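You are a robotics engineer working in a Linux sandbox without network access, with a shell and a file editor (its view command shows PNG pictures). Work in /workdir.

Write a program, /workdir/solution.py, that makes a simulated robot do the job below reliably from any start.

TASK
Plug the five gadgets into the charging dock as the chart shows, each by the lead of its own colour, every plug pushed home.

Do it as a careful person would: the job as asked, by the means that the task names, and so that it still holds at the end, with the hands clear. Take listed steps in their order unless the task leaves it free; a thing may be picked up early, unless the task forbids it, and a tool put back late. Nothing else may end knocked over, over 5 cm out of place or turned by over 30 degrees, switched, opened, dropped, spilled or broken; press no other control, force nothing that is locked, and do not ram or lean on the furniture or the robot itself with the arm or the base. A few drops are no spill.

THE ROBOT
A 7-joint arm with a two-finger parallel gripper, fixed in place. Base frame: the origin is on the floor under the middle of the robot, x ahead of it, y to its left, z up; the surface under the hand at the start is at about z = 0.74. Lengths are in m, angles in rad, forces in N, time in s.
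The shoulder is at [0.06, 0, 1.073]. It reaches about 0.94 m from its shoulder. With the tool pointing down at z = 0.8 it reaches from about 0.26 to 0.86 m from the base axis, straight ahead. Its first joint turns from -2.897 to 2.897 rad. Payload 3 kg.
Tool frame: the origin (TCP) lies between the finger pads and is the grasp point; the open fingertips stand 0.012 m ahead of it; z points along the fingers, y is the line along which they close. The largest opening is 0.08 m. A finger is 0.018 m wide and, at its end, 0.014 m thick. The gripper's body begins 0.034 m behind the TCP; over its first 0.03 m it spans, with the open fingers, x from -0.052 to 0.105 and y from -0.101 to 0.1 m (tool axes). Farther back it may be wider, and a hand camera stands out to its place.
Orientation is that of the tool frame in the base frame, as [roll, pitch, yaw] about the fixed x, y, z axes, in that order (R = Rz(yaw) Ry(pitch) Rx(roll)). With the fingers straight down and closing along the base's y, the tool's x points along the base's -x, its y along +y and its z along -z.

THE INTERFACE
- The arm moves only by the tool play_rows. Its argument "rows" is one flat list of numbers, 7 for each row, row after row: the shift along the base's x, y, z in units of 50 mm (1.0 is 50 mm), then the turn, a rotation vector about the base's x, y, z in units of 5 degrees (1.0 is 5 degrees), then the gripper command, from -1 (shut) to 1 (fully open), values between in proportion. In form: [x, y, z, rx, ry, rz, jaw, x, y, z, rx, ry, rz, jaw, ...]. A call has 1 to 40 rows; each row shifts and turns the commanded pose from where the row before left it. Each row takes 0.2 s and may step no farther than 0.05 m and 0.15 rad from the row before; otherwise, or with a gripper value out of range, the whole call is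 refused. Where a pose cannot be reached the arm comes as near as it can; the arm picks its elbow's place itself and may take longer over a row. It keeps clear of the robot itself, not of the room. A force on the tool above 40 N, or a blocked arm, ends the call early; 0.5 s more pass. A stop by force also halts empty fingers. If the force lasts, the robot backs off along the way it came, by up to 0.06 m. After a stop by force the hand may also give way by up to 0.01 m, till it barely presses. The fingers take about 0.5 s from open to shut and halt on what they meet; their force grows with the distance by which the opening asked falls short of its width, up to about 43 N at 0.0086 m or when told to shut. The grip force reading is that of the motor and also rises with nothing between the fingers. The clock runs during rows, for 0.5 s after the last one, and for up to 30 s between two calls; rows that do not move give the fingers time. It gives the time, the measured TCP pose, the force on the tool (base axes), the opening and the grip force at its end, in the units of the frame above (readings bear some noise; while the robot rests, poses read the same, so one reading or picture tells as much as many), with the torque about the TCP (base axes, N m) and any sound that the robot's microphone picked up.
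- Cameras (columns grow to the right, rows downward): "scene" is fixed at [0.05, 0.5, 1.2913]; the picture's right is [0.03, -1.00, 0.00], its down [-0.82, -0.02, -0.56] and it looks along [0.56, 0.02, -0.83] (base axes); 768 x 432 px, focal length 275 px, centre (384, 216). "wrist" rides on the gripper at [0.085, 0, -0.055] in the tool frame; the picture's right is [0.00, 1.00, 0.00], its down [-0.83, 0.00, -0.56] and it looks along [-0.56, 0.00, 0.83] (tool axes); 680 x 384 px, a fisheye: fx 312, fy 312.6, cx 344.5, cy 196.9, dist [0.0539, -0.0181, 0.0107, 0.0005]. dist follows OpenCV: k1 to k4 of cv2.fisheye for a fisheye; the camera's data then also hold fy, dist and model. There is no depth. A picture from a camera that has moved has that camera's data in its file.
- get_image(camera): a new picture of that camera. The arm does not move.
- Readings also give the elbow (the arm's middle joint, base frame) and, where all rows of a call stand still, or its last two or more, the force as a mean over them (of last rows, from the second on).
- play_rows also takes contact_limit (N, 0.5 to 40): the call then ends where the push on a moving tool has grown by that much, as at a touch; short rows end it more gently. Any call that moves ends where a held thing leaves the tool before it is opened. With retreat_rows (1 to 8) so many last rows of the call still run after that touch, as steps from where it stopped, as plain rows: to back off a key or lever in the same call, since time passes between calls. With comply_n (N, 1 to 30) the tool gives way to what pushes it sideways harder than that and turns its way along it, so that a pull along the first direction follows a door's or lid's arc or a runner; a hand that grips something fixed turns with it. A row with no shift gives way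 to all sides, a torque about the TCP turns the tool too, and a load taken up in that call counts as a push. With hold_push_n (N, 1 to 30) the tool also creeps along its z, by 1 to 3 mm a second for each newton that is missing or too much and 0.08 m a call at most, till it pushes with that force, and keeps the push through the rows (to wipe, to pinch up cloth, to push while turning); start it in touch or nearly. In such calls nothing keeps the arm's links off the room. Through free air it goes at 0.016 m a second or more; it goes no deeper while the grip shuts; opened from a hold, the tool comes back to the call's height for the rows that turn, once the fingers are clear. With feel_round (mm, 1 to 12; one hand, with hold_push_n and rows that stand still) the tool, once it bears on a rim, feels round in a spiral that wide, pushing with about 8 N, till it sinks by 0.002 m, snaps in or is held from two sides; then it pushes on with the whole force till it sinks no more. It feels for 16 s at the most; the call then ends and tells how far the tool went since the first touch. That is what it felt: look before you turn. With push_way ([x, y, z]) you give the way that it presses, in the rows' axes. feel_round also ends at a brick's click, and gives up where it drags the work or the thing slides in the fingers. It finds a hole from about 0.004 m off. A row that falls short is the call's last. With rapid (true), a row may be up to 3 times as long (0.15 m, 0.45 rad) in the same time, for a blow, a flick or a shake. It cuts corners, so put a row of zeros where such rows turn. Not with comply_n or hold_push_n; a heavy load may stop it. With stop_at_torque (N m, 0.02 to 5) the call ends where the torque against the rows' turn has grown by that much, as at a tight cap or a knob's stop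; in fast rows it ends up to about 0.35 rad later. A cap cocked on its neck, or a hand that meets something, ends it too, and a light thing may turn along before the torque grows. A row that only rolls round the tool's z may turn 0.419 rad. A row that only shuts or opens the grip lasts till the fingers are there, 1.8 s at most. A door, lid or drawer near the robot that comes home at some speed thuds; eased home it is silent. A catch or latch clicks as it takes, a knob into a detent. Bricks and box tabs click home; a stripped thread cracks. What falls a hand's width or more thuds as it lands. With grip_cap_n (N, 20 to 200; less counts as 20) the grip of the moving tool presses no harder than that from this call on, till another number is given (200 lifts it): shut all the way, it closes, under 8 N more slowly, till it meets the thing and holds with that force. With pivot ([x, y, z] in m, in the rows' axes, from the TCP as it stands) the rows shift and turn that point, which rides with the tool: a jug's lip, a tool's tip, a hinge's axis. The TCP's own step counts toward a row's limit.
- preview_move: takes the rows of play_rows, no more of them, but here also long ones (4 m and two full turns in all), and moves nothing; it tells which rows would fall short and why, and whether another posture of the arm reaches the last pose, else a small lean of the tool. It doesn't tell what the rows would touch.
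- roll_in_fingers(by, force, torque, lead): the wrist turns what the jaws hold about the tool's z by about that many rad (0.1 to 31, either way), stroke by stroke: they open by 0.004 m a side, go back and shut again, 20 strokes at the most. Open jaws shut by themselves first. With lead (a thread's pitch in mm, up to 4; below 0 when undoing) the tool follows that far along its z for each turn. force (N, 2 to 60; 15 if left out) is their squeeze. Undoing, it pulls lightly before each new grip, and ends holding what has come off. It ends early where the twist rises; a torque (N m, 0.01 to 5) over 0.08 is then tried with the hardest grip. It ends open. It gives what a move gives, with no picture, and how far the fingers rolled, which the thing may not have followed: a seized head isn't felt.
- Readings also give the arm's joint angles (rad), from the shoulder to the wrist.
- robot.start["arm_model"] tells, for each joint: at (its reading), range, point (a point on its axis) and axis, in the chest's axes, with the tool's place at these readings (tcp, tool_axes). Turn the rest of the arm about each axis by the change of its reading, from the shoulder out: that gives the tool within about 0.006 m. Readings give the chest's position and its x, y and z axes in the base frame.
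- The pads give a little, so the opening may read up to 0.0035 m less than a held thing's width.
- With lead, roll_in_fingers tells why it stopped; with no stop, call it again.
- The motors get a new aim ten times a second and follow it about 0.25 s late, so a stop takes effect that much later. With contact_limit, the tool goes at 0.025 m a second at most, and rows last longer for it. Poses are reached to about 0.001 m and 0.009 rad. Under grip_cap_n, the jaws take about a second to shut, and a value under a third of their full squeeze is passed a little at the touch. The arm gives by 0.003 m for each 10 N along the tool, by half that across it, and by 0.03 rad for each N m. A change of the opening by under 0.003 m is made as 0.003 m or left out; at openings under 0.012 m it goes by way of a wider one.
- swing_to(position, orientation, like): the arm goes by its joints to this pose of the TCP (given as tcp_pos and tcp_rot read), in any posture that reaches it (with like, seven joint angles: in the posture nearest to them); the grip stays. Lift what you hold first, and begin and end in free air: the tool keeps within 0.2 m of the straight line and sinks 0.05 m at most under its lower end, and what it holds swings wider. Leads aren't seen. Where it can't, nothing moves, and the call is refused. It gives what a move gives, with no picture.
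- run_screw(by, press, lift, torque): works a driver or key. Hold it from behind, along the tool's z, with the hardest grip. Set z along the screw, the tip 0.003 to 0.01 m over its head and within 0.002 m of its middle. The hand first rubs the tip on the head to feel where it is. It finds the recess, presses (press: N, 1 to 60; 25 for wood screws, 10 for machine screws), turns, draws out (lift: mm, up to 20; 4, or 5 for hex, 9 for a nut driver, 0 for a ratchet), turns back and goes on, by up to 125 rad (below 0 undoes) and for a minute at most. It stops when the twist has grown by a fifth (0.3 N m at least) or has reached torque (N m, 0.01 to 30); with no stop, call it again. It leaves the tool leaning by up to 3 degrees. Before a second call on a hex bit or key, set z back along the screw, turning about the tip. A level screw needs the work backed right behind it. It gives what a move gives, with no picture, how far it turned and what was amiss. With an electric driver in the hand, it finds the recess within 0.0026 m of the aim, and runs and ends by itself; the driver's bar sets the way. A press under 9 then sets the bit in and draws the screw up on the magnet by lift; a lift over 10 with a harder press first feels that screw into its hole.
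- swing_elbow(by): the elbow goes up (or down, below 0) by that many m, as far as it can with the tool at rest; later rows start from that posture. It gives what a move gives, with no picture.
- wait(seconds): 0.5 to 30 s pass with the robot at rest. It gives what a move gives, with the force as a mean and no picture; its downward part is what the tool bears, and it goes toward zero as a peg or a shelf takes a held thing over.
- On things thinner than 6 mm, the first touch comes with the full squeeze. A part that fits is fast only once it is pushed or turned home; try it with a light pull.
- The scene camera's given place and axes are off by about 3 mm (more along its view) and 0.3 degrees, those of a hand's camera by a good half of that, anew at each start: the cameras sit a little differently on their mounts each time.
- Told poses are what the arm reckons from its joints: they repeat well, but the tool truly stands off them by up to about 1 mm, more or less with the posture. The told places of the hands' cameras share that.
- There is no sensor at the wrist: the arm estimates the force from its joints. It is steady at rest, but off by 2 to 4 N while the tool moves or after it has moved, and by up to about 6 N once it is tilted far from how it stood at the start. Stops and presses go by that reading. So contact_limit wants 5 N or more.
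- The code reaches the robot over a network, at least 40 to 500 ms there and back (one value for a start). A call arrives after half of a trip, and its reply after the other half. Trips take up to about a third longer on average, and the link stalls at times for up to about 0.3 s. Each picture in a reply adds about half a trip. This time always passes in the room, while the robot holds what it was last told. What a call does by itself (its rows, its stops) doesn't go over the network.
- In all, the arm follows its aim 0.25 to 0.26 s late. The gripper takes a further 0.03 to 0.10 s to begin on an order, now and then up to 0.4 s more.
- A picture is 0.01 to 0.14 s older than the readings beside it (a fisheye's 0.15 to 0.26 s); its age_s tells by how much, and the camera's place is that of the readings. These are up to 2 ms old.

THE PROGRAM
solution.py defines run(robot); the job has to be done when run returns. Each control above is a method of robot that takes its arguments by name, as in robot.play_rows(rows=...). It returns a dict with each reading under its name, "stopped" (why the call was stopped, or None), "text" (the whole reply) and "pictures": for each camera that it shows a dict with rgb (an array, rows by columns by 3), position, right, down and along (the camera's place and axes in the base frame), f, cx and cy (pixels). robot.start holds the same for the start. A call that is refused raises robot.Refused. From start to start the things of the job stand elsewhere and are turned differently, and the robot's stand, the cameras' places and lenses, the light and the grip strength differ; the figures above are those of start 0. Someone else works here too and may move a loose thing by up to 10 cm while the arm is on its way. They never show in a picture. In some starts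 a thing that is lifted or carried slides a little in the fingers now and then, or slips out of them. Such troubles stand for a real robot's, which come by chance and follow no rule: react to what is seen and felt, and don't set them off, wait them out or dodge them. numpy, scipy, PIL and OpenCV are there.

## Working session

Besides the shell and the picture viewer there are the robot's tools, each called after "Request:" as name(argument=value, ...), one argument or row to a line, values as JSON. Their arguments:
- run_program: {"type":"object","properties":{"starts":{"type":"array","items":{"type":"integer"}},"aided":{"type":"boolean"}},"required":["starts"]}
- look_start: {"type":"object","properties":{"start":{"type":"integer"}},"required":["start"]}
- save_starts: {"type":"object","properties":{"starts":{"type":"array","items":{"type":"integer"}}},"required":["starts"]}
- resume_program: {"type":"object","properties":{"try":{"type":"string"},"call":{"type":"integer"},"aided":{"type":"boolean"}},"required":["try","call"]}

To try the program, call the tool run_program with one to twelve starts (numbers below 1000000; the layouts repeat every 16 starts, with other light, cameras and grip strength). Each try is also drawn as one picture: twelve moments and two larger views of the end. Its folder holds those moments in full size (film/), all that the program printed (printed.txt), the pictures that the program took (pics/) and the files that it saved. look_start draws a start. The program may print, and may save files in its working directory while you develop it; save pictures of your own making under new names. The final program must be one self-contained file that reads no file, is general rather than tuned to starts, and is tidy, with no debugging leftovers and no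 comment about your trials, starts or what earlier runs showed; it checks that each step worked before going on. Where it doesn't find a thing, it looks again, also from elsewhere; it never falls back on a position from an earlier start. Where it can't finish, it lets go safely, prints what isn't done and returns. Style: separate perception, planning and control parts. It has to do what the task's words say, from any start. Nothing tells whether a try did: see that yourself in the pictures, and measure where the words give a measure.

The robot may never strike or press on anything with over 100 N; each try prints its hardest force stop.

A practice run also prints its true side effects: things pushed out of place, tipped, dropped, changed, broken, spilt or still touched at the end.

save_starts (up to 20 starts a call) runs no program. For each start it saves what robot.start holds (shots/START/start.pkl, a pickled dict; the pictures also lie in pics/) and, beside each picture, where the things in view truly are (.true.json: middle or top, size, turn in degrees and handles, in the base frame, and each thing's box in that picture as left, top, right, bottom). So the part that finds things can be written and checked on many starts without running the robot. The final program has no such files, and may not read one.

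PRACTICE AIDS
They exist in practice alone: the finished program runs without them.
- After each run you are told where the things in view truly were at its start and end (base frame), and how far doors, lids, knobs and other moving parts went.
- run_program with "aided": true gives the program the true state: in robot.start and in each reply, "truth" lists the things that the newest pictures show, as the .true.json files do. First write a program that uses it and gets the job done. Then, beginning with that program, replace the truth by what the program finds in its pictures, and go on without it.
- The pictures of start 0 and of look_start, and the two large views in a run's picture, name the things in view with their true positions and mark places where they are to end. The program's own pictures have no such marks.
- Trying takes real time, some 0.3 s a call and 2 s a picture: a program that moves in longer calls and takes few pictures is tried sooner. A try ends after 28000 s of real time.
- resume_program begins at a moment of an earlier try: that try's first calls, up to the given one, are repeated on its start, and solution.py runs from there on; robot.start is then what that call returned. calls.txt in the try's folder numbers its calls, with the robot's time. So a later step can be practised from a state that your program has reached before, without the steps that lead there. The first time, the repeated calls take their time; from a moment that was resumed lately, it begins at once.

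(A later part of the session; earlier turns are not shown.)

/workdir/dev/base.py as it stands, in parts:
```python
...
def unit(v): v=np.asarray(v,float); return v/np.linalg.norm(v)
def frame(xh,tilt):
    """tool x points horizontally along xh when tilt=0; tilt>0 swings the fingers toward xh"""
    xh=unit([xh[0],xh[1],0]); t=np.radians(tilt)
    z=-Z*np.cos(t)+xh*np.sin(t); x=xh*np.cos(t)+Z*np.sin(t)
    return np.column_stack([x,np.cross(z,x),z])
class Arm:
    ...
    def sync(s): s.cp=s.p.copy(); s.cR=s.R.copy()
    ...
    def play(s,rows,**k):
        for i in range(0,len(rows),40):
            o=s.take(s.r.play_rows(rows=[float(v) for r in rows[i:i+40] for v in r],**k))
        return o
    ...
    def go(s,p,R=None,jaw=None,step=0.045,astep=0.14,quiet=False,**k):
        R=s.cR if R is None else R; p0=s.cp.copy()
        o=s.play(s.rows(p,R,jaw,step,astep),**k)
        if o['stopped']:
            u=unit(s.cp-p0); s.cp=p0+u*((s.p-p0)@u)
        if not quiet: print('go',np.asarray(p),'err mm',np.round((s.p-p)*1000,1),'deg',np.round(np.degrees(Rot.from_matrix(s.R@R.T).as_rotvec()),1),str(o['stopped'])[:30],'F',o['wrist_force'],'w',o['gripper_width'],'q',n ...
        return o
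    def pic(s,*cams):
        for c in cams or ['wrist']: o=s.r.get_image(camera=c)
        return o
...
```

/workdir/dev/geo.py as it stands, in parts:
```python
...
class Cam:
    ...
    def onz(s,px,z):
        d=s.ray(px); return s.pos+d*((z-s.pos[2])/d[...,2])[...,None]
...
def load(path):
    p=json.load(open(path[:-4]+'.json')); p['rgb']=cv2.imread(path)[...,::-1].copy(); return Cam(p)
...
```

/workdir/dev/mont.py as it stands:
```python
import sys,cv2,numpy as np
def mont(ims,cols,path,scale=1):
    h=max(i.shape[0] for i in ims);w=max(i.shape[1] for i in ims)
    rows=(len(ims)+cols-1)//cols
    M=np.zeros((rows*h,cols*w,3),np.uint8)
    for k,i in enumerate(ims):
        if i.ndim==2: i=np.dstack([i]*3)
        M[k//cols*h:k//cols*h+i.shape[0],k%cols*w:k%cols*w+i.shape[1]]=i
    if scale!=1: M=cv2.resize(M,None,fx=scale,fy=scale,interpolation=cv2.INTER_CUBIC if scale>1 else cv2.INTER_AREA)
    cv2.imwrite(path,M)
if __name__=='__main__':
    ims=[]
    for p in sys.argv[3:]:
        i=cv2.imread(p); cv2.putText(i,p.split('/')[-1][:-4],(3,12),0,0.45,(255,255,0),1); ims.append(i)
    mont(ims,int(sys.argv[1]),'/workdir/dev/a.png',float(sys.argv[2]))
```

View /workdir/dev/a.png

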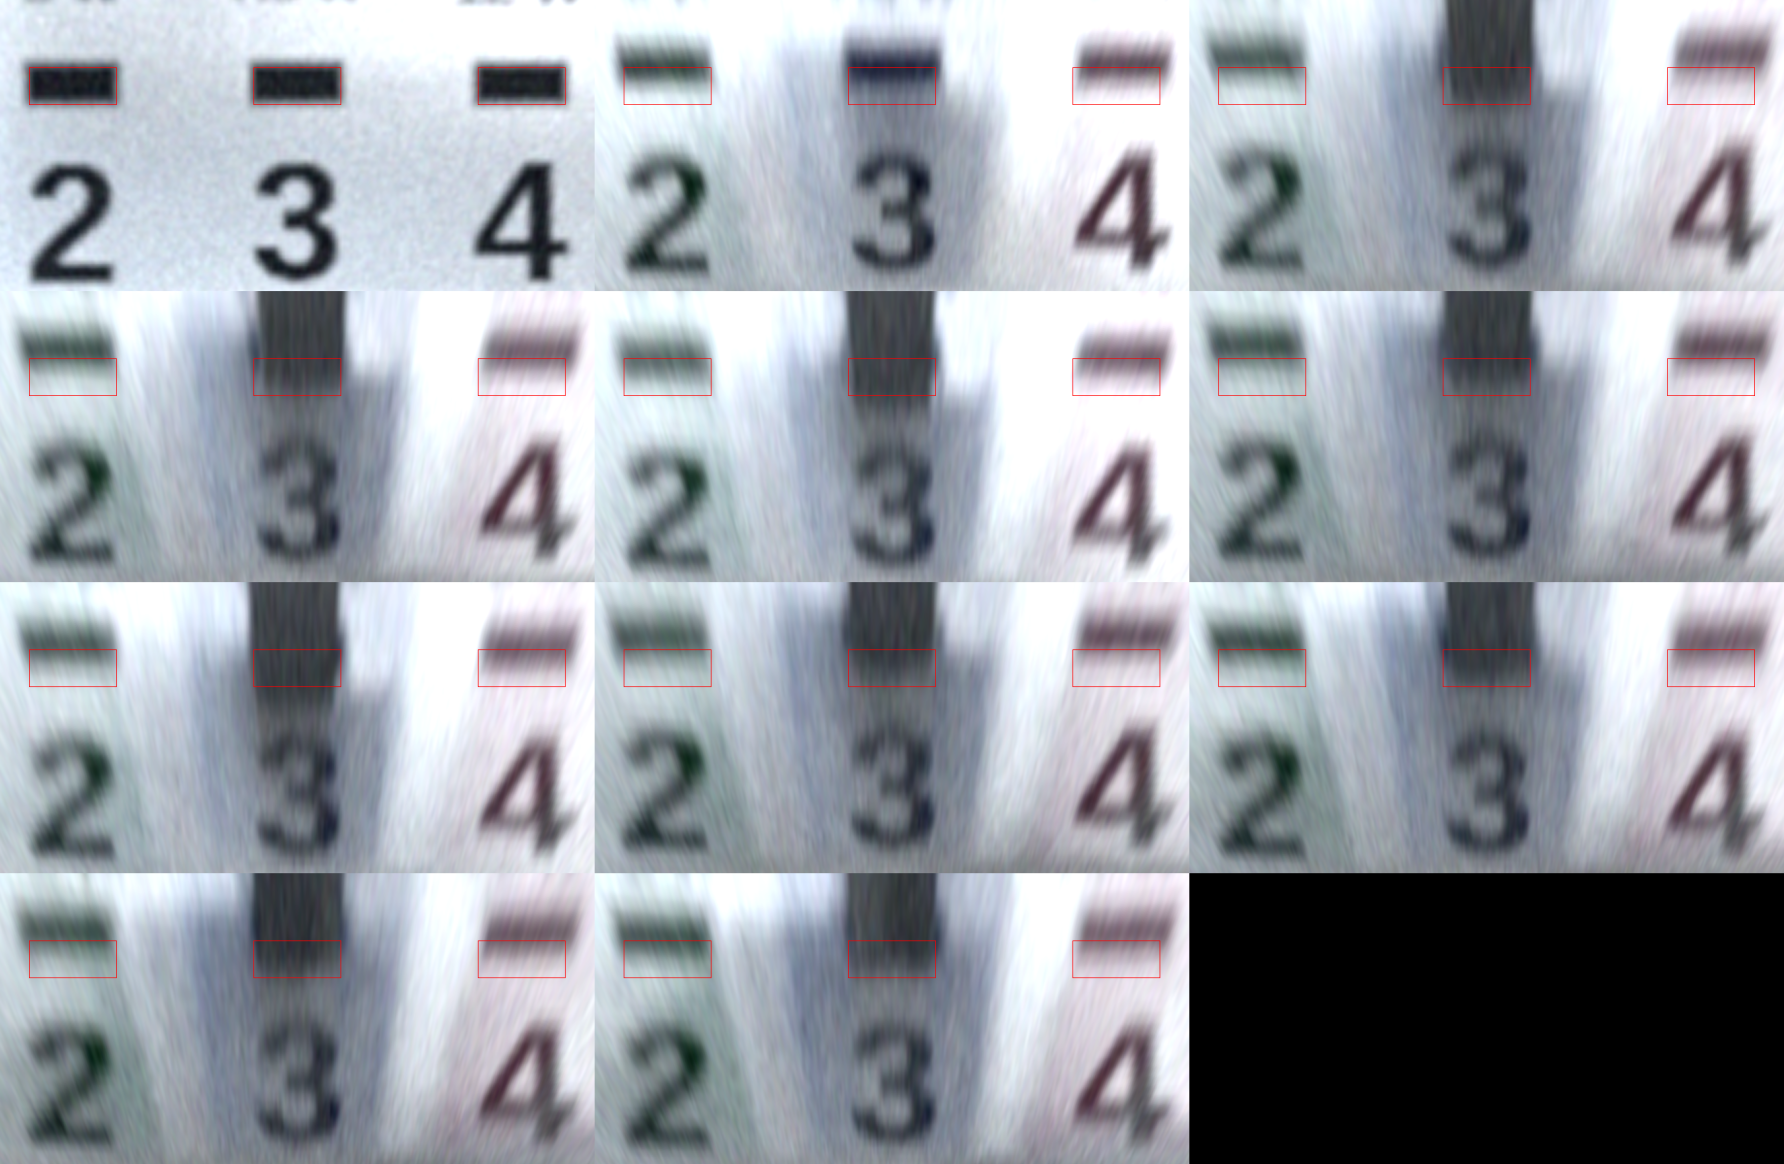

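View /workdir/dev/b.png

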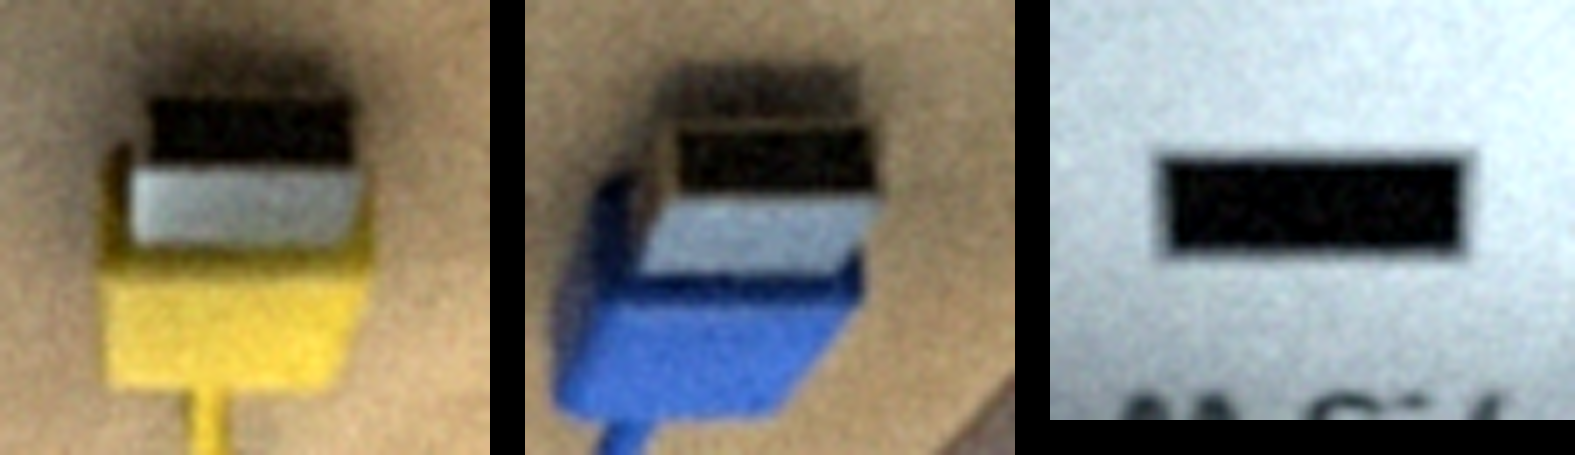

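```bash
cd /workdir && cat > dev/e6.py <<'EOF'
def run(robot):
    a=Arm(robot); a.jaw=-1
    n=unit([1,1,0]); d=unit([1,-1,0])
    P=a.p.copy()
    def tr(o):
        print([t for t in o['truth'] if t['name']=='wide blue plug'])
    tr(a.pic())
    for dd in [-0.6,-1.2,0,-1.8,0.6]:
        L=[]
        for dn in np.arange(-2,5.1,0.5):
            T=P+(dd*d+dn*n)/1000
            rows=a.rows([a.cp[0],a.cp[1],0.813],a.cR)+a.rows([T[0],T[1],0.813],a.cR)+a.rows([T[0],T[1],0.8055],a.cR,step=0.003)
            o=a.play(rows)
            e=(a.p-P)*1000
            L.append('(%.1f %.1f %.1f F%.0f)'%(e@d,e@n,a.p[2]*1000-800,o['wrist_force'][2]))
            if a.p[2]<0.8072: break
        print(dd,' '.join(L))
        tr(a.pic())
        if a.p[2]<0.8072: break
EOF
cat dev/base.py dev/e6.py > solution.py
```

```text
(no output)
```

Request:
resume_program(
  try="004_start0",
  call=49,
  aided=true,
)

```text
start 0: the program ran to its end; ended at 58 s after 10 calls; force stops 0; side effects: dock lead blue a is still touched; picture: runs/008_start0/film.png
truly, at the start (base frame, m): red lead middle [0.278, 0.75, 0.742]; wide red plug middle [0.317, 0.641, 0.744], turned 37.0 degrees; small red plug middle [0.354, 0.662, 0.745], turned -69.0 degrees; green lead middle [0.581, 0.187, 0.742]; wide green plug middle [0.497, 0.266, 0.744], turned -110.0 degrees; small green plug middle [0.532, 0.29, 0.744], turned 124.0 degrees; blue lead middle [0.259, 0.536, 0.743]; wide blue plug middle [0.318, 0.437, 0.744], turned 20.0 degrees; small blue plug middle [0.348, 0.467, 0.744], turned -56.0 degrees; pink lead middle [0.187, 0.64, 0.742]; wide pink plug middle [0.267, 0.556, 0.744], turned -26.0 degrees; small pink plug middle [0.291, 0.591, 0.744], turned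 -36.0 degrees; yellow lead middle [0.561, 0.315, 0.742]; wide yellow plug middle [0.45, 0.351, 0.744], turned 142.0 degrees; small yellow plug middle [0.474, 0.385, 0.744], turned 143.0 degrees; music player middle [0.529, 0.557, 0.798], turned -45.0 degrees
truly, at the end (base frame, m): red lead middle [0.278, 0.75, 0.742]; wide red plug middle [0.317, 0.641, 0.744], turned 37.0 degrees; small red plug middle [0.354, 0.662, 0.745], turned -69.0 degrees; blue lead middle [0.415, 0.567, 0.791]; wide blue plug middle [0.473, 0.501, 0.795], turned 45.0 degrees; small blue plug middle [0.375, 0.461, 0.747], turned 176.0 degrees; pink lead middle [0.187, 0.64, 0.742]; wide pink plug middle [0.267, 0.556, 0.744], turned -39.0 degrees; small pink plug middle [0.291, 0.591, 0.744], turned -36.0 degrees; yellow lead middle [0.561, 0.315, 0.742]; wide yellow plug middle [0.45, 0.351, 0.744], turned 142.0 degrees; small yellow plug middle [0.474, 0.385, 0.744], turned 143.0 degrees; music player middle [0.529, 0.557, 0.798], turned -45.0 degrees; hand warmer middle [0.584, 0.502, 0.797], turned -45.0 degrees; pocket speaker middle [0.474, 0.612, 0.79], turned -45.0 degrees; pocket torch middle [0.639, 0.447, 0.804], turned -45.0 degrees
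[{'name': 'wide blue plug', 'centre': [0.472, 0.499, 0.802], 'size': [0.009, 0.016, 0.046], 'yaw': 45.0, 'tilt': 1, 'foot_top_z': [0.779, 0.825]}]
-0.6 (-0.8 -2.3 8.5 F10) (-0.4 -1.4 8.5 F8) (-1.1 -0.8 8.5 F8) (-0.4 0.1 8.4 F9) (-0.2 0.1 8.4 F9) (-0.4 1.0 8.5 F10) (-0.5 0.9 8.5 F9) (-0.4 2.2 6.2 F5)
[{'name': 'wide blue plug', 'centre': [0.473, 0.501, 0.795], 'size': [0.009, 0.016, 0.046], 'yaw': 45.0, 'tilt': 0, 'foot_top_z': [0.772, 0.818]}]
```

```bash
cd /workdir && cat > dev/e6.py <<'EOF'
def run(robot):
    a=Arm(robot); a.jaw=-1
    n=unit([1,1,0]); d=unit([1,-1,0])
    P=a.p.copy()
    def tr(o):
        print([t for t in o['truth'] if t['name']=='wide blue plug'])
    good=[]
    for dd in [-0.4,-1.0,0.2,-1.6,0.8,-2.2,1.4]:
        L=[]
        for dn in np.arange(0.6,4.1,0.4):
            T=P+(dd*d+dn*n)/1000
            rows=a.rows([a.cp[0],a.cp[1],0.813],a.cR,step=0.003)+a.rows([T[0],T[1],0.813],a.cR)+a.rows([T[0],T[1],0.806],a.cR,step=0.003)
            o=a.play(rows)
            e=(a.p-P)*1000
            L.append('(%.1f %.1f %.1f F%.0f)'%(e@d,e@n,a.p[2]*1000-800,o['wrist_force'][2]))
            if a.p[2]<0.8072: good.append(a.p.copy())
        print(dd,' '.join(L))
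    tr(a.pic())
    T=np.median(good,0)
    for k in range(5):
        a.go([a.cp[0],a.cp[1],0.814],quiet=True);a.go([T[0],T[1],0.814],quiet=True); a.go([T[0],T[1],0.806],step=0.003,quiet=True)
        if a.p[2]<0.8072: break
    for z in np.arange(0.8045,0.783,-0.0015):
        o=a.go([T[0],T[1],z],quiet=True)
        e=(a.p-P)*1000
        print('%.4f'%z,'at',np.round([e@d,e@n,a.p[2]*1000],1),'F',np.round([np.dot(o['wrist_force'],d),np.dot(o['wrist_force'],n),o['wrist_force'][2]],1),o['stopped'],[l for l in o['text'].split('\n') if 'sound' in l or 'hear' in l or 'click' in l], [k for k in o if 'sound' in k])
        if o['wrist_force'][2]>30: break
    tr(a.pic())
EOF
cat dev/base.py dev/e6.py > solution.py
```

```text
(no output)
```

Request:
resume_program(
  try="004_start0",
  call=49,
  aided=true,
)

```text
start 0: the program ran to its end; ended at 189 s after 83 calls; force stops 0; side effects: dock lead blue a is still touched; picture: runs/009_start0/film.png
truly, at the start (base frame, m): red lead middle [0.278, 0.75, 0.742]; wide red plug middle [0.317, 0.641, 0.744], turned 37.0 degrees; small red plug middle [0.354, 0.662, 0.745], turned -69.0 degrees; green lead middle [0.581, 0.187, 0.742]; wide green plug middle [0.497, 0.266, 0.744], turned -110.0 degrees; small green plug middle [0.532, 0.29, 0.744], turned 124.0 degrees; blue lead middle [0.259, 0.536, 0.743]; wide blue plug middle [0.318, 0.437, 0.744], turned 20.0 degrees; small blue plug middle [0.348, 0.467, 0.744], turned -56.0 degrees; pink lead middle [0.187, 0.64, 0.742]; wide pink plug middle [0.267, 0.556, 0.744], turned -26.0 degrees; small pink plug middle [0.291, 0.591, 0.744], turned -36.0 degrees; yellow lead middle [0.561, 0.315, 0.742]; wide yellow plug middle [0.45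, 0.351, 0.744], turned 142.0 degrees; small yellow plug middle [0.474, 0.385, 0.744], turned 143.0 degrees; music player middle [0.529, 0.557, 0.798], turned -45.0 degrees
truly, at the end (base frame, m): red lead middle [0.278, 0.75, 0.742]; wide red plug middle [0.317, 0.641, 0.744], turned 37.0 degrees; small red plug middle [0.354, 0.662, 0.745], turned -69.0 degrees; blue lead middle [0.414, 0.568, 0.788]; wide blue plug middle [0.474, 0.502, 0.785], turned 45.0 degrees; small blue plug middle [0.375, 0.461, 0.747], turned 175.0 degrees; pink lead middle [0.187, 0.64, 0.742]; wide pink plug middle [0.267, 0.556, 0.744], turned -39.0 degrees; small pink plug middle [0.291, 0.591, 0.744], turned -36.0 degrees; wide yellow plug middle [0.45, 0.351, 0.744], turned 142.0 degrees; small yellow plug middle [0.474, 0.385, 0.744], turned 143.0 degrees; music player middle [0.529, 0.557, 0.798], turned -45.0 degrees; hand warmer middle [0.584, 0.502, 0.797], turned -45.0 degrees; pocket speaker middle [0.474, 0.612, 0.79], turned -45.0 degrees; pocket radio middle [0.419, 0.667, 0.8], turned -45.0 degrees; pocket torch middle [0.639, 0.447, 0.804], turned -45.0 degrees
-0.4 (-0.1 0.6 8.6 F7) (-0.3 0.7 8.6 F7) (-0.4 2.0 6.8 F4) (-0.4 1.8 6.3 F4) (-0.7 2.1 6.6 F5) (-0.4 2.3 6.8 F5) (-0.5 2.9 6.6 F4) (-0.6 3.0 6.7 F3) (0.2 3.3 7.6 F8)
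-1.0 (-0.8 1.0 8.3 F6) (-0.9 0.9 8.3 F8) (-0.9 1.6 8.2 F7) (-0.8 1.7 8.2 F7) (-0.7 2.5 6.8 F4) (-0.7 2.5 6.4 F4) (-0.8 2.8 7.0 F4) (-0.8 3.0 6.7 F6) (-1.1 3.9 7.5 F7)
0.2 (0.4 0.9 8.2 F7) (0.2 1.2 8.2 F5) (0.1 1.8 8.2 F7) (0.4 2.7 7.8 F6) (0.3 3.0 7.6 F5) (-0.1 3.1 6.9 F5) (-0.1 3.3 7.0 F4) (0.9 3.9 8.1 F6) (0.1 4.3 8.0 F7)
-1.6 (-1.5 1.3 8.2 F9) (-1.2 1.5 8.2 F6) (-1.8 1.8 8.2 F6) (-1.3 2.5 7.3 F5) (-0.8 2.8 6.7 F6) (-0.9 2.9 6.5 F5) (-0.9 3.3 6.6 F4) (-1.8 4.4 7.6 F5) (-1.2 4.7 8.2 F4)
0.8 (1.1 1.6 7.9 F7) (0.9 1.5 7.8 F7) (0.8 1.5 7.8 F8) (1.1 2.5 7.9 F6) (-0.1 2.7 7.4 F6) (1.1 3.0 8.0 F5) (0.1 3.8 7.4 F5) (0.7 4.1 7.8 F7) (0.2 4.5 7.4 F5)
-2.2 (-1.9 1.6 7.8 F6) (-2.0 1.6 7.9 F6) (-2.3 1.8 8.0 F7) (-1.7 3.0 7.6 F5) (-1.4 3.3 7.3 F5) (-2.5 3.8 7.9 F7) (-1.6 4.2 7.4 F6) (-2.3 4.2 7.9 F6) (-1.6 4.7 7.4 F6)
1.4 (1.2 1.5 7.9 F5) (1.5 1.6 7.9 F5) (1.8 2.3 8.0 F6) (1.3 2.5 7.9 F5) (1.6 3.3 7.9 F6) (1.3 3.7 7.9 F7) (0.7 4.2 7.6 F6) (0.9 4.7 7.6 F6) (1.4 4.8 7.7 F6)
[{'name': 'wide blue plug', 'centre': [0.476, 0.501, 0.797], 'size': [0.009, 0.016, 0.046], 'yaw': 45.0, 'tilt': 3, 'foot_top_z': [0.774, 0.82]}]
0.8045 at [ -0.6   3.9 805.5] F [-1.7 -1.8  5.7] None [] []
0.8030 at [ -0.6   3.8 805.1] F [-1.5 -2.3  6.8] None [] []
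0.8015 at [ -0.5   3.9 804.4] F [-1.4 -2.7  8.3] None [] []
0.8000 at [ -0.6   4.  802.7] F [-0.8 -2.5  8.1] None [] []
0.7985 at [ -0.5   3.9 802.3] F [-0.5 -3.7 11.2] None [] []
0.7970 at [ -0.5   3.9 802.2] F [-0.4 -4.2 13.5] None [] []
0.7955 at [ -0.6   3.8 801.2] F [-0.4 -4.9 15.7] None [] []
0.7940 at [ -0.6   3.8 801.2] F [-0.4 -5.2 17.7] None [] []
0.7925 at [ -0.4   3.7 800.3] F [-0.4 -5.7 19.7] None [] []
0.7910 at [ -0.4   3.6 800. ] F [-0.4 -6.9 21.5] None [] []
0.7895 at [ -0.4   3.6 799.9] F [-0.5 -7.1 23.4] None [] []
0.7880 at [ -0.4   3.5 797.3] F [-0.7 -5.9 22.4] None ['heard: snap'] []
0.7865 at [ -0.6   3.5 796.6] F [-0.3 -6.5 23.8] None [] []
0.7850 at [ -0.6   3.5 796.3] F [ 0.1 -6.8 25.3] None [] []
0.7835 at [ -0.5   3.5 796.2] F [ 0.4 -7.4 30. ] None [] []
[{'name': 'wide blue plug', 'centre': [0.474, 0.502, 0.785], 'size': [0.009, 0.016, 0.046], 'yaw': 45.0, 'tilt': 2, 'foot_top_z': [0.762, 0.808]}]
```

```bash
cd /workdir && cat > dev/e7.py <<'EOF'
def run(robot):
    a=Arm(robot); a.jaw=-1
    n=unit([1,1,0]); d=unit([1,-1,0]); S=np.array([0.4719,0.5002,0.7736])
    def tr(o):
        print([t for t in o['truth'] if 'blue' in t['name']])
    a.play([[0,0,0.011/0.05,0,0,0,-1]]); a.sync(); print(a.o['text'])
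    a.go(a.cp,jaw=0.022/0.04-1); a.pic()
    a.go(a.cp-a.cR[:,2]*0.04,step=0.01); a.pic('wrist','scene')
    a.go(a.cp-n*0.08+Z*0.08,step=0.02); a.pic('wrist','scene')
    a.go(S-n*0.05+Z*0.22,frame(-n,0)); tr(a.pic())
    a.go(S-n*0.05+Z*0.25+d*0.2,frame(-n,0)); tr(a.pic('wrist','scene'))
EOF
cat dev/base.py dev/e7.py > solution.py; tail -2 runs/009_start0/calls.txt
```

```text
131 189.1 s play_rows
132 189.2 s get_image
```

Request:
resume_program(
  try="009_start0",
  call=131,
  aided=true,
)

```text
start 0: the program ran to its end; ended at 201 s after 14 calls; force stops 0; side effects: none; picture: runs/010_start0/film.png
truly, at the start (base frame, m): red lead middle [0.278, 0.75, 0.742]; wide red plug middle [0.317, 0.641, 0.744], turned 37.0 degrees; small red plug middle [0.354, 0.662, 0.745], turned -69.0 degrees; green lead middle [0.581, 0.187, 0.742]; wide green plug middle [0.497, 0.266, 0.744], turned -110.0 degrees; small green plug middle [0.532, 0.29, 0.744], turned 124.0 degrees; blue lead middle [0.259, 0.536, 0.743]; wide blue plug middle [0.318, 0.437, 0.744], turned 20.0 degrees; small blue plug middle [0.348, 0.467, 0.744], turned -56.0 degrees; pink lead middle [0.187, 0.64, 0.742]; wide pink plug middle [0.267, 0.556, 0.744], turned -26.0 degrees; small pink plug middle [0.291, 0.591, 0.744], turned -36.0 degrees; yellow lead middle [0.561, 0.315, 0.742]; wide yellow plug middle [0.45, 0.351, 0.744], turned 142.0 degrees; small yellow plug middle [0.474, 0.385, 0.744], turned 143.0 degrees; music player middle [0.529, 0.557, 0.798], turned -45.0 degrees
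truly, at the end (base frame, m): red lead middle [0.278, 0.75, 0.742]; wide red plug middle [0.317, 0.641, 0.744], turned 37.0 degrees; small red plug middle [0.354, 0.662, 0.745], turned -69.0 degrees; green lead middle [0.581, 0.187, 0.742]; wide green plug middle [0.497, 0.266, 0.744], turned -110.0 degrees; small green plug middle [0.532, 0.29, 0.744], turned 124.0 degrees; blue lead middle [0.414, 0.567, 0.788]; wide blue plug middle [0.474, 0.502, 0.785], turned 45.0 degrees; small blue plug middle [0.375, 0.461, 0.747], turned 175.0 degrees; pink lead middle [0.187, 0.64, 0.742]; wide pink plug middle [0.267, 0.556, 0.744], turned -39.0 degrees; small pink plug middle [0.291, 0.591, 0.744], turned -36.0 degrees; yellow lead middle [0.561, 0.315, 0.742]; wide yellow plug middle [0.45, 0.351, 0.744], turned 142.0 degrees; small yellow plug middle [0.474, 0.385, 0.744], turned 143.0 degrees; pocket torch middle [0.639, 0.447, 0.804], turned -45.0 degrees
time: 189.9
tcp_pos: [0.4655, 0.4939, 0.7959]
tcp_rot: [3.141, 0.707, -2.362]
wrist_force: [-2.2, -1.3, 7.9]
ft_torque: [0.37, -0.01, 0.17]
gripper_width: 0.0149
grasp_force: 42.8
joint angles: [1.464, 0.902, -0.733, 2.117, -0.614, -0.552, 1.038]
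elbow: [0.1451, 0.2791, 1.221]
joints allow a turn about the tool's z of: [2.793, -4.887]
chest position: [0.0001, -0.0001, 1.0731]
chest axes: [[1.0, 0.0, 0.0001], [0.0, 1.0, 0.0001], [-0.0001, -0.0001, 1.0]]
go [0.4655 0.4939 0.7959] err mm [0.  0.  0.1] deg [ 0.1 -0.  -0. ] None F [-1.2, -0.1, 3.2] w 0.0221 q [ 1.47  0.9  -0.73  2.12 -0.61 -0.55  1.04] t 191.7
go [0.447  0.4756 0.8263] err mm [ 0.1  0.4 -1.4] deg [-0.4  0.4  0. ] None F [-1.8, -0.7, 2.9] w 0.0221 q [ 1.52  0.79 -0.78  2.24 -0.63 -0.54  1.  ] t 193.6
go [0.3905 0.419  0.9063] err mm [ 0.1  0.5 -1.8] deg [-0.4  0.4  0. ] None F [-1.8, 0.1, 2.6] w 0.0221 q [ 1.86  0.47 -1.08  2.58 -0.63 -0.49  0.88] t 195.8
go [0.4365 0.4648 0.9936] err mm [ 0.4  1.  -2. ] deg [-0.6  0.2  0.1] None F [-0.4, -0.1, 0.5] w 0.0221 q [ 0.7   0.24  0.2   1.96 -0.06  0.95  0.14] t 198.6
[{'name': 'blue lead', 'centre': [0.414, 0.567, 0.788], 'corners': [[0.402, 0.639, 0.79], [0.376, 0.478, 0.748], [0.474, 0.502, 0.806], [0.403, 0.639, 0.782]], 'top_z': 0.83}, {'name': 'wide blue plug', 'centre': [0.474, 0.502, 0.785], 'size': [0.009, 0.016, 0.046], 'yaw': 45.0, 'tilt': 2, 'foot_top_z': [0.763, 0.808]}, {'name': 'small blue plug', 'centre': [0.375, 0.461, 0.747], 'size': [0.008, 0.012, 0.039], 'yaw': 175.0, 'tilt': 87, 'foot_top_z': [0.74, 0.754]}]
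go [0.578  0.3234 1.0236] err mm [ 0.9  0.7 -1.9] deg [-0.4  0.3  0.1] None F [-0.9, 0.1, 1.1] w 0.0221 q [ 0.48  0.24  0.08  1.88 -0.03  1.03 -0.21] t 200.4
[{'name': 'blue lead', 'centre': [0.414, 0.567, 0.788], 'corners': [[0.402, 0.639, 0.79], [0.376, 0.478, 0.748], [0.474, 0.502, 0.806], [0.403, 0.639, 0.782]], 'top_z': 0.83}, {'name': 'wide blue plug', 'centre': [0.474, 0.502, 0.785], 'size': [0.009, 0.016, 0.046], 'yaw': 45.0, 'tilt': 2, 'foot_top_z': [0.763, 0.808]}, {'name': 'small blue plug', 'centre': [0.375, 0.461, 0.747], 'size': [0.008, 0.012, 0.039], 'yaw': 175.0, 'tilt': 87, 'foot_top_z': [0.74, 0.754]}]
```

```bash
cd /workdir/runs/010_start0/pics; ls *.png | tr '\n' ' '; python3 ../../../dev/mont.py 3 0.8 $(ls *.png | tail -n 8)
```

```text
166_wrist.png 169_wrist.png 170_scene.png 172_wrist.png 173_scene.png 175_wrist.png 177_wrist.png 178_scene.png 
```

View /workdir/dev/a.png

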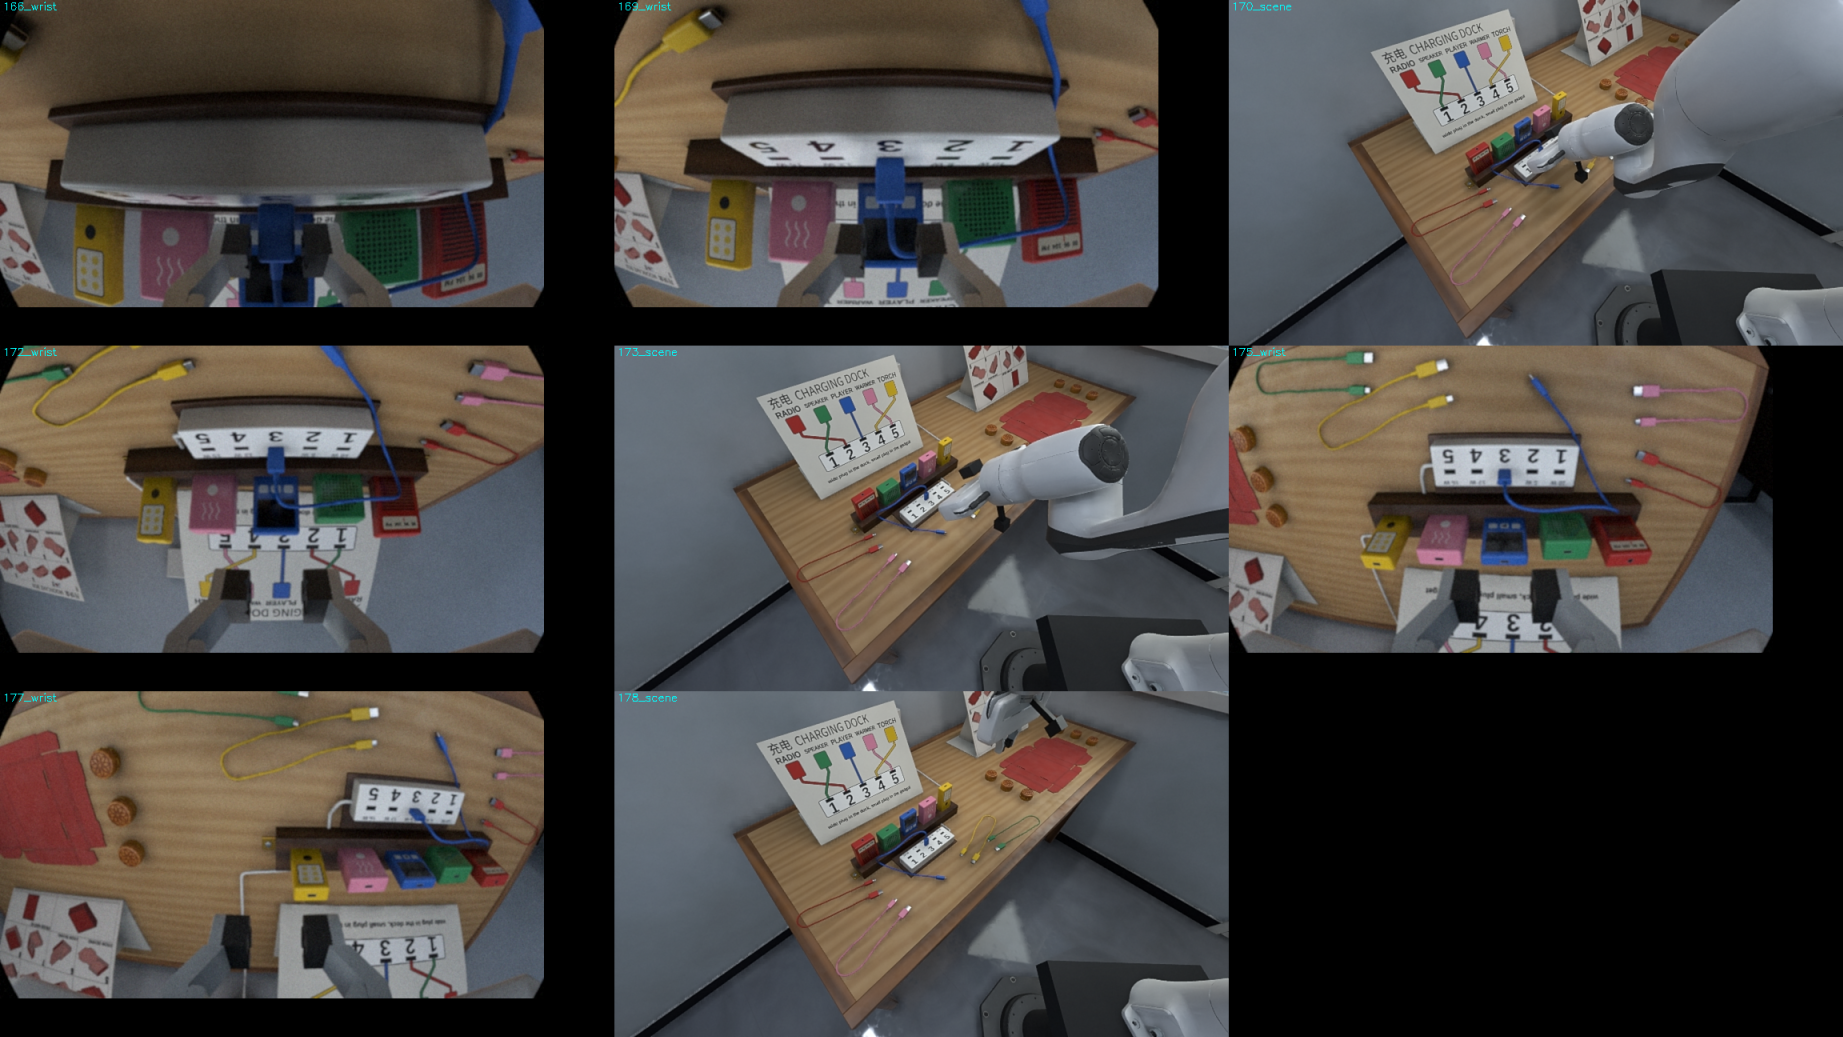

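```bash
cd /workdir/dev && python3 -c "
from geo import *
for s,px in [(10,(300,310))]:
    w=load(f'../shots/{s}/pics/000_wrist.png'); print(w.onz(px,0.74),w.onz((240,300),0.74),w.onz((370,300),0.74),w.onz((290,262),0.74))
" ; cd /workdir; cat > dev/e8.py <<'EOF'
def run(robot):
    a=Arm(robot); a.jaw=-0.2
    n=unit([1,1,0]); d=unit([1,-1,0]); P=np.array([0.66,-0.07,0.74])
    def touch(R,h0,tag,off=np.zeros(3)):
        a.go(P+off+Z*0.13,R,quiet=True); a.go(P+off+Z*h0,quiet=True)
        o=a.go(P+off,step=0.002,contact_limit=6,quiet=True)
        print(tag,'h %.1f'%((a.p[2]-0.74)*1000),'rot err',np.round(np.degrees(Rot.from_matrix(a.R@R.T).magnitude()),1),np.round(o['joint angles'],2),o['ft_torque'],o['wrist_force'])
        a.go(P+off+Z*0.13,quiet=True)
    a.go(P+Z*0.25,frame(-d,0))
    for t in [0,45,55,60,65,70,80]: touch(frame(-d,t),0.06,f'tilt {t}',-d*0.05)
    for t in [0,-25,-35,-45,-55]: touch(frame(-d,t),0.075,f'tilt {t}',d*0.05)
    a.go(P+Z*0.15,frame(-n,0))
    for r in [15,25,35,50,-35]: touch(frame(-n,0)@Rot.from_euler('x',r,degrees=True).as_matrix(),0.07,f'roll {r}')
    for r in [10,20]: touch(Rot.from_rotvec(-n*np.radians(r)).as_matrix()@frame(-n,50),0.06,f'tilt 50 roll {r}',-n*0.05)
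EOF
cat dev/base.py dev/e8.py > solution.py
```

```text
[ 0.8321 -0.0177  0.74  ] [ 0.8063 -0.1428  0.74  ] [0.7955 0.1264 0.74  ] [ 0.686  -0.0212  0.74  ]
```

```bash
cd /workdir; sed -i 's/P=np.array(\[0.66,-0.07,0.74\])/P=np.array([0.73,-0.04,0.74])/' dev/e8.py; cat dev/base.py dev/e8.py > solution.py
```

```text
(no output)
```

Request:
run_program(
  starts=[10],
  aided=true,
)

```text
start 10: the program ran to its end; ended at 216 s after 78 calls; force stops 0; side effects: none; picture: runs/011_start10/film.png
truly, at the start (base frame, m): red lead middle [0.222, 0.541, 0.744]; wide red plug middle [0.223, 0.428, 0.744], turned -73.0 degrees; small red plug middle [0.25, 0.46, 0.745], turned 0.0 degrees; green lead middle [0.352, 0.223, 0.742]; wide green plug middle [0.276, 0.311, 0.744], turned -114.0 degrees; small green plug middle [0.312, 0.331, 0.744], turned 119.0 degrees; blue lead middle [0.073, 0.571, 0.742]; wide blue plug middle [0.114, 0.463, 0.744], turned 0.0 degrees; small blue plug middle [0.149, 0.486, 0.744], turned -58.0 degrees; pink lead middle [0.114, 0.632, 0.742]; wide pink plug middle [0.173, 0.532, 0.744], turned 10.0 degrees; small pink plug middle [0.204, 0.561, 0.744], turned -166.0 degrees; yellow lead middle [0.484, 0.257, 0.742]; wide yellow plug middle [0.371, 0.281, 0.744], turned 68.0 degrees; small yellow plug middle [0.388, 0.32, 0.744], turned 150.0 degrees; mooncake middle [0.639, 0.094, 0.753], turned -45.0 degrees
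truly, at the end (base frame, m): red lead middle [0.222, 0.541, 0.744]; wide red plug middle [0.223, 0.428, 0.744], turned -73.0 degrees; small red plug middle [0.25, 0.46, 0.745], turned 0.0 degrees; green lead middle [0.352, 0.223, 0.742]; wide green plug middle [0.276, 0.311, 0.744], turned -114.0 degrees; small green plug middle [0.312, 0.331, 0.744], turned 119.0 degrees; blue lead middle [0.073, 0.571, 0.742]; wide blue plug middle [0.114, 0.463, 0.744], turned 0.0 degrees; small blue plug middle [0.149, 0.486, 0.744], turned -58.0 degrees; pink lead middle [0.114, 0.632, 0.742]; wide pink plug middle [0.173, 0.532, 0.744], turned 10.0 degrees; small pink plug middle [0.204, 0.561, 0.744], turned -166.0 degrees; yellow lead middle [0.484, 0.257, 0.742]; wide yellow plug middle [0.371, 0.281, 0.744], turned 68.0 degrees; small yellow plug middle [0.388, 0.32, 0.744], turned 150.0 degrees; red gift box right front ear middle [0.691, -0.031, 0.742], turned to 0.0 degrees (shut 90.0, open 0.0)
truly, parts that move: red gift box right front ear turns from 90 (shut) to 0 (open) degrees: 0 at the start, 0 to 0 on the way, 0 at the end; red gift box right side turns from 90 (shut) to 0 (open) degrees: 0 at the start, 0 to 0 on the way, 0 at the end
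go [ 0.73 -0.04  0.99] err mm [0.6 1.6 1. ] deg [-0.1  0.1 -0.1] None F [0.8, 1.1, -0.3] w 0.0318 q [ 0.65  0.63 -0.87  1.63  0.52  1.13  0.43] t 3.2
tilt 0 h 15.5 rot err 0.2 [ 0.6   0.91 -0.64  1.79  0.79  0.72  0.31] [-0.16, -0.17, 0.11] [-0.7, -0.4, 2.8]
tilt 45 h 18.2 rot err 0.0 [ 0.1   1.21 -0.43  1.04  0.8   1.71  0.36] [0.01, -0.2, 0.19] [-3.4, -0.1, 1.1]
tilt 55 h 19.5 rot err 0.2 [-0.08  1.44 -0.3   0.61  0.79  1.97  0.51] [0.04, -0.21, 0.0] [-1.6, -1.6, 0.8]
tilt 60 h 60.2 rot err 0.2 [-0.32  1.52  0.48  0.42  0.15  2.08  0.74] [-0.02, -0.29, 0.03] [-2.5, 0.0, 0.1]
tilt 65 h 87.7 rot err 0.5 [-0.42  1.5   0.73  0.53 -0.01  2.1   0.82] [0.06, -0.35, -0.06] [-2.3, -2.2, 0.4]
tilt 70 h 149.1 rot err 0.8 [-0.44  1.49  0.84  0.45  0.01  2.24  0.94] [-0.18, -0.19, -0.04] [-3.5, -1.1, 0.7]
tilt 80 h 148.9 rot err 9.4 [-0.44  1.53  0.94  0.41 -0.06  2.27  0.96] [0.15, 0.02, 0.12] [-1.0, -1.4, -1.4]
tilt 0 h 148.4 rot err 9.5 [-0.68  0.74  0.69  1.69 -0.76  0.84  1.16] [-0.34, 0.08, 0.32] [0.4, 3.1, -0.4]
tilt -25 h 146.9 rot err 9.3 [-0.52  0.63  0.49  1.84 -1.34  0.61  1.72] [-0.23, 0.02, 0.18] [-0.2, 1.7, 0.5]
tilt -35 h 145.7 rot err 9.5 [-0.47  0.62  0.45  1.87 -1.63  0.65  1.99] [0.01, -0.08, 0.23] [-0.4, -0.4, -0.2]
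tilt -45 h 144.7 rot err 9.3 [-0.9   0.91  1.02  1.93 -2.12  1.1   2.07] [-0.08, 0.18, 0.29] [1.1, 1.2, 0.7]
tilt -55 h 143.9 rot err 9.7 [-1.    1.12  1.17  2.   -2.44  1.38  2.08] [-0.23, 0.04, 0.16] [0.0, 1.8, 0.4]
go [ 0.73 -0.04  0.89] err mm [-13.3   1.2 142.5] deg [ 7.1 -6.4 -0.1] None F [0.9, 1.8, 0.1] w 0.0318 q [-1.18  1.18  1.61  1.7  -1.12  1.4  -0.26] t 134.6
roll 15 h 144.7 rot err 9.3 [-1.18  1.22  1.35  1.91 -1.55  1.07 -0.04] [-0.29, -0.06, 0.03] [0.3, 1.4, -0.3]
roll 25 h 146.7 rot err 9.6 [-1.18  1.16  1.32  1.98 -1.74  1.02  0.09] [-0.14, 0.11, 0.39] [-0.8, 0.4, 0.5]
roll 35 h 147.7 rot err 9.4 [-1.16  1.09  1.28  2.03 -1.94  1.01  0.24] [-0.11, 0.32, 0.37] [2.2, 0.1, 0.3]
roll 50 h 149.5 rot err 9.5 [-1.12  1.01  1.22  2.1  -2.22  1.08  0.47] [-0.41, 0.0, 0.13] [-0.3, 1.9, -0.1]
roll -35 h 150.9 rot err 9.4 [-0.98  1.47  1.44  1.3  -0.82  1.61 -0.43] [-0.18, -0.11, 0.14] [-0.9, 1.3, -0.1]
tilt 50 roll 10 h 151.7 rot err 9.5 [-0.68  1.1   1.13  1.44 -1.3   1.91 -0.16] [0.07, 0.0, 0.29] [-0.4, 0.5, 1.8]
tilt 50 roll 20 h 153.2 rot err 9.5 [-0.69  1.06  1.11  1.54 -1.38  1.86 -0.01] [0.23, -0.12, 0.42] [-0.5, 1.0, 1.6]
```

```bash
cd /workdir; cat > dev/e8.py <<'EOF'
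def run(robot):
    a=Arm(robot); a.jaw=-0.2
    n=unit([1,1,0]); d=unit([1,-1,0]); P=np.array([0.69,-0.14,0.74])
    def touch(R,h0,tag,off=np.zeros(3)):
        a.sync()
        o=a.go(P+off+Z*0.13,R,quiet=True)
        if o['stopped'] or 'short' in o['text']: print(o['text']); return
        a.go(P+off+Z*h0,quiet=True)
        o=a.go(P+off,step=0.002,contact_limit=6,quiet=True)
        print(tag,'h %.1f'%((a.p[2]-0.74)*1000),'rot err',np.round(np.degrees(Rot.from_matrix(a.R@R.T).magnitude()),1),np.round(o['joint angles'],2),o['ft_torque'],o['wrist_force'])
        a.go(P+off+Z*0.13,quiet=True)
    a.go(P+Z*0.25,frame(-n,0))
    for t in [0,45,55,60,65,70]: touch(frame(d,t),0.06,f'tilt {t}',d*0.03)
    a.go(P+Z*0.15,frame(-n,0))
    for r in [0,15,25,35,50,-35]: touch(frame(-n,0)@Rot.from_euler('x',r,degrees=True).as_matrix(),0.07,f'roll {r}')
    for r in [0,10,20]: touch(Rot.from_rotvec(d*np.radians(r)).as_matrix()@frame(d,50),0.06,f'tilt 50 roll {r}',d*0.03)
    a.go(P+Z*0.15,frame(-n,0))
    for t in [0,-25,-35,-45,-55]: touch(frame(-n,t),0.075,f'tilt {t}',n*0.04)
    a.go(P+Z*0.15,frame(-n,0))
    o=a.go([1.1,0,0.9]); print(o['text']); o=a.go(a.cp+[-0.1,0,0]); print(o['text'])
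    print(robot.preview_move(rows=[20,0,0,0,0,0,0])['text']); print(robot.preview_move(rows=[-1,0,0,0,0,0,0]))
EOF
cat dev/base.py dev/e8.py > solution.py
```

```text
(no output)
```

Request:
run_program(
  starts=[10],
  aided=true,
)

```text
start 10: the program ran to its end; ended at 212 s after 88 calls; force stops 0; side effects: none; picture: runs/012_start10/film.png
truly, at the start (base frame, m): red lead middle [0.222, 0.541, 0.744]; wide red plug middle [0.223, 0.428, 0.744], turned -73.0 degrees; small red plug middle [0.25, 0.46, 0.745], turned 0.0 degrees; green lead middle [0.352, 0.223, 0.742]; wide green plug middle [0.276, 0.311, 0.744], turned -114.0 degrees; small green plug middle [0.312, 0.331, 0.744], turned 119.0 degrees; blue lead middle [0.073, 0.571, 0.742]; wide blue plug middle [0.114, 0.463, 0.744], turned 0.0 degrees; small blue plug middle [0.149, 0.486, 0.744], turned -58.0 degrees; pink lead middle [0.114, 0.632, 0.742]; wide pink plug middle [0.173, 0.532, 0.744], turned 10.0 degrees; small pink plug middle [0.204, 0.561, 0.744], turned -166.0 degrees; yellow lead middle [0.484, 0.257, 0.742]; wide yellow plug middle [0.371, 0.281, 0.744], turned 68.0 degrees; small yellow plug middle [0.388, 0.32, 0.744], turned 150.0 degrees; mooncake middle [0.639, 0.094, 0.753], turned -45.0 degrees
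truly, at the end (base frame, m): red lead middle [0.222, 0.541, 0.744]; wide red plug middle [0.223, 0.428, 0.744], turned -73.0 degrees; small red plug middle [0.25, 0.46, 0.745], turned 0.0 degrees; green lead middle [0.352, 0.223, 0.742]; wide green plug middle [0.276, 0.311, 0.744], turned -114.0 degrees; small green plug middle [0.312, 0.331, 0.744], turned 119.0 degrees; blue lead middle [0.073, 0.571, 0.742]; wide blue plug middle [0.114, 0.463, 0.744], turned 0.0 degrees; small blue plug middle [0.149, 0.486, 0.744], turned -58.0 degrees; pink lead middle [0.114, 0.632, 0.742]; wide pink plug middle [0.173, 0.532, 0.744], turned 10.0 degrees; small pink plug middle [0.204, 0.561, 0.744], turned -166.0 degrees; yellow lead middle [0.484, 0.257, 0.742]; wide yellow plug middle [0.371, 0.281, 0.744], turned 68.0 degrees; small yellow plug middle [0.388, 0.32, 0.744], turned 150.0 degrees; red gift box right side middle [0.758, -0.099, 0.741], turned to 0.0 degrees (shut 90.0, open 0.0)
truly, parts that move: red gift box right side turns from 90 (shut) to 0 (open) degrees: 0 at the start, 0 to 0 on the way, 0 at the end; red gift box back wall turns from 90 (shut) to 0 (open) degrees: -0 at the start, -0 to -0 on the way, -0 at the end
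orners': [[0.226, 0.622, 0.742], [0.198, 0.451, 0.744], [0.207, 0.441, 0.744], [0.253, 0.619, 0.742]], 'top_z': 0.747}, {'name': 'wide red plug', 'centre': [0.223, 0.428, 0.744], 'size': [0.009, 0.016, 0.046], 'yaw': -73.0, 'tilt': 90, 'foot_top_z': [0.74, 0.749]}, {'name': 'small red plug', 'centre': [0.25, 0.46, 0.745], 'size': [0.01, 0.01, 0.042], 'yaw': 0.0, 'tilt': 90, 'foot_top_z': [0.74, 0.75]}, {'name': 'green lead', 'centre': [0.352, 0.223, 0.742], 'corners': [[0.286, 0.293, 0.744], [0.377, 0.146, 0.742], [0.406, 0.162, 0.742], [0.321, 0.316, 0.744]], 'top_z': 0.745}, {'name': 'wide green plug', 'centre': [0.276, 0.311, 0.744], 'size': [0.009, 0.016, 0.046], 'yaw': -114.0, 'tilt': 90, 'foot_top_z': [0.74, 0.749]}, {'name': 'small green plug', 'centre': [0.312, 0.331, 0.744], 'size': [0.008, 0.012, 0.039], 'yaw': 119.0, 'tilt': 90, 'foot_top_z': [0.74, 0.748]}, {'name': 'blue lead', 'centre': [0.073, 0.571, 0.742], 'corners': [[0.021, 0.628, 0.742], [0.103, 0.481, 0.744], [0.14, 0.501, 0.744], [0.049, 0.646, 0.742]], 'top_z': 0.745}, {'name': 'wide blue plug', 'centre': [0.114, 0.463, 0.744], 'size': [0.009, 0.016, 0.046], 'yaw': 0.0, 'tilt': 90, 'foot_top_z': [0.74, 0.749]}, {'name': 'small blue plug', 'centre': [0.149, 0.486, 0.744], 'size': [0.008, 0.012, 0.039], 'yaw': -58.0, 'tilt': 90, 'foot_top_z': [0.74, 0.748]}, {'name': 'pink lead', 'centre': [0.114, 0.632, 0.742], 'corners': [[0.053, 0.68, 0.742], [0.159, 0.548, 0.744], [0.192, 0.574, 0.744], [0.077, 0.702, 0.742]], 'top_z': 0.745}, {'name': 'wide pink plug', 'centre': [0.173, 0.532, 0.744], 'size': [0.009, 0.016, 0.046], 'yaw': 10.0, 'tilt': 90, 'foot_top_z': [0.74, 0.749]}, {'name': 'small pink plug', 'centre': [0.204, 0.561, 0.744], 'size': [0.008, 0.012, 0.039], 'yaw': -166.0, 'tilt': 90, 'foot_top_z':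 [0.74, 0.748]}, {'name': 'yellow lead', 'centre': [0.484, 0.257, 0.742], 'corners': [[0.404, 0.313, 0.744], [0.39, 0.273, 0.744], [0.55, 0.211, 0.742], [0.56, 0.243, 0.742]], 'top_z': 0.745}, {'name': 'wide yellow plug', 'centre': [0.371, 0.281, 0.744], 'size': [0.009, 0.016, 0.046], 'yaw': 68.0, 'tilt': 90, 'foot_top_z': [0.74, 0.749]}, {'name': 'small yellow plug', 'centre': [0.388, 0.32, 0.744], 'size': [0.008, 0.012, 0.039], 'yaw': 150.0, 'tilt': 90, 'foot_top_z': [0.74, 0.748]}, {'name': 'red gift box right side', 'centre': [0.758, -0.099, 0.741], 'moves': 'turns', 'axis': [-0.71, 0.71, 0.0], 'pivot': [0.773, -0.085, 0.741], 'now': 0.0, 'shut_open': [90.0, 0.0]}], 'pictures': {}}
```

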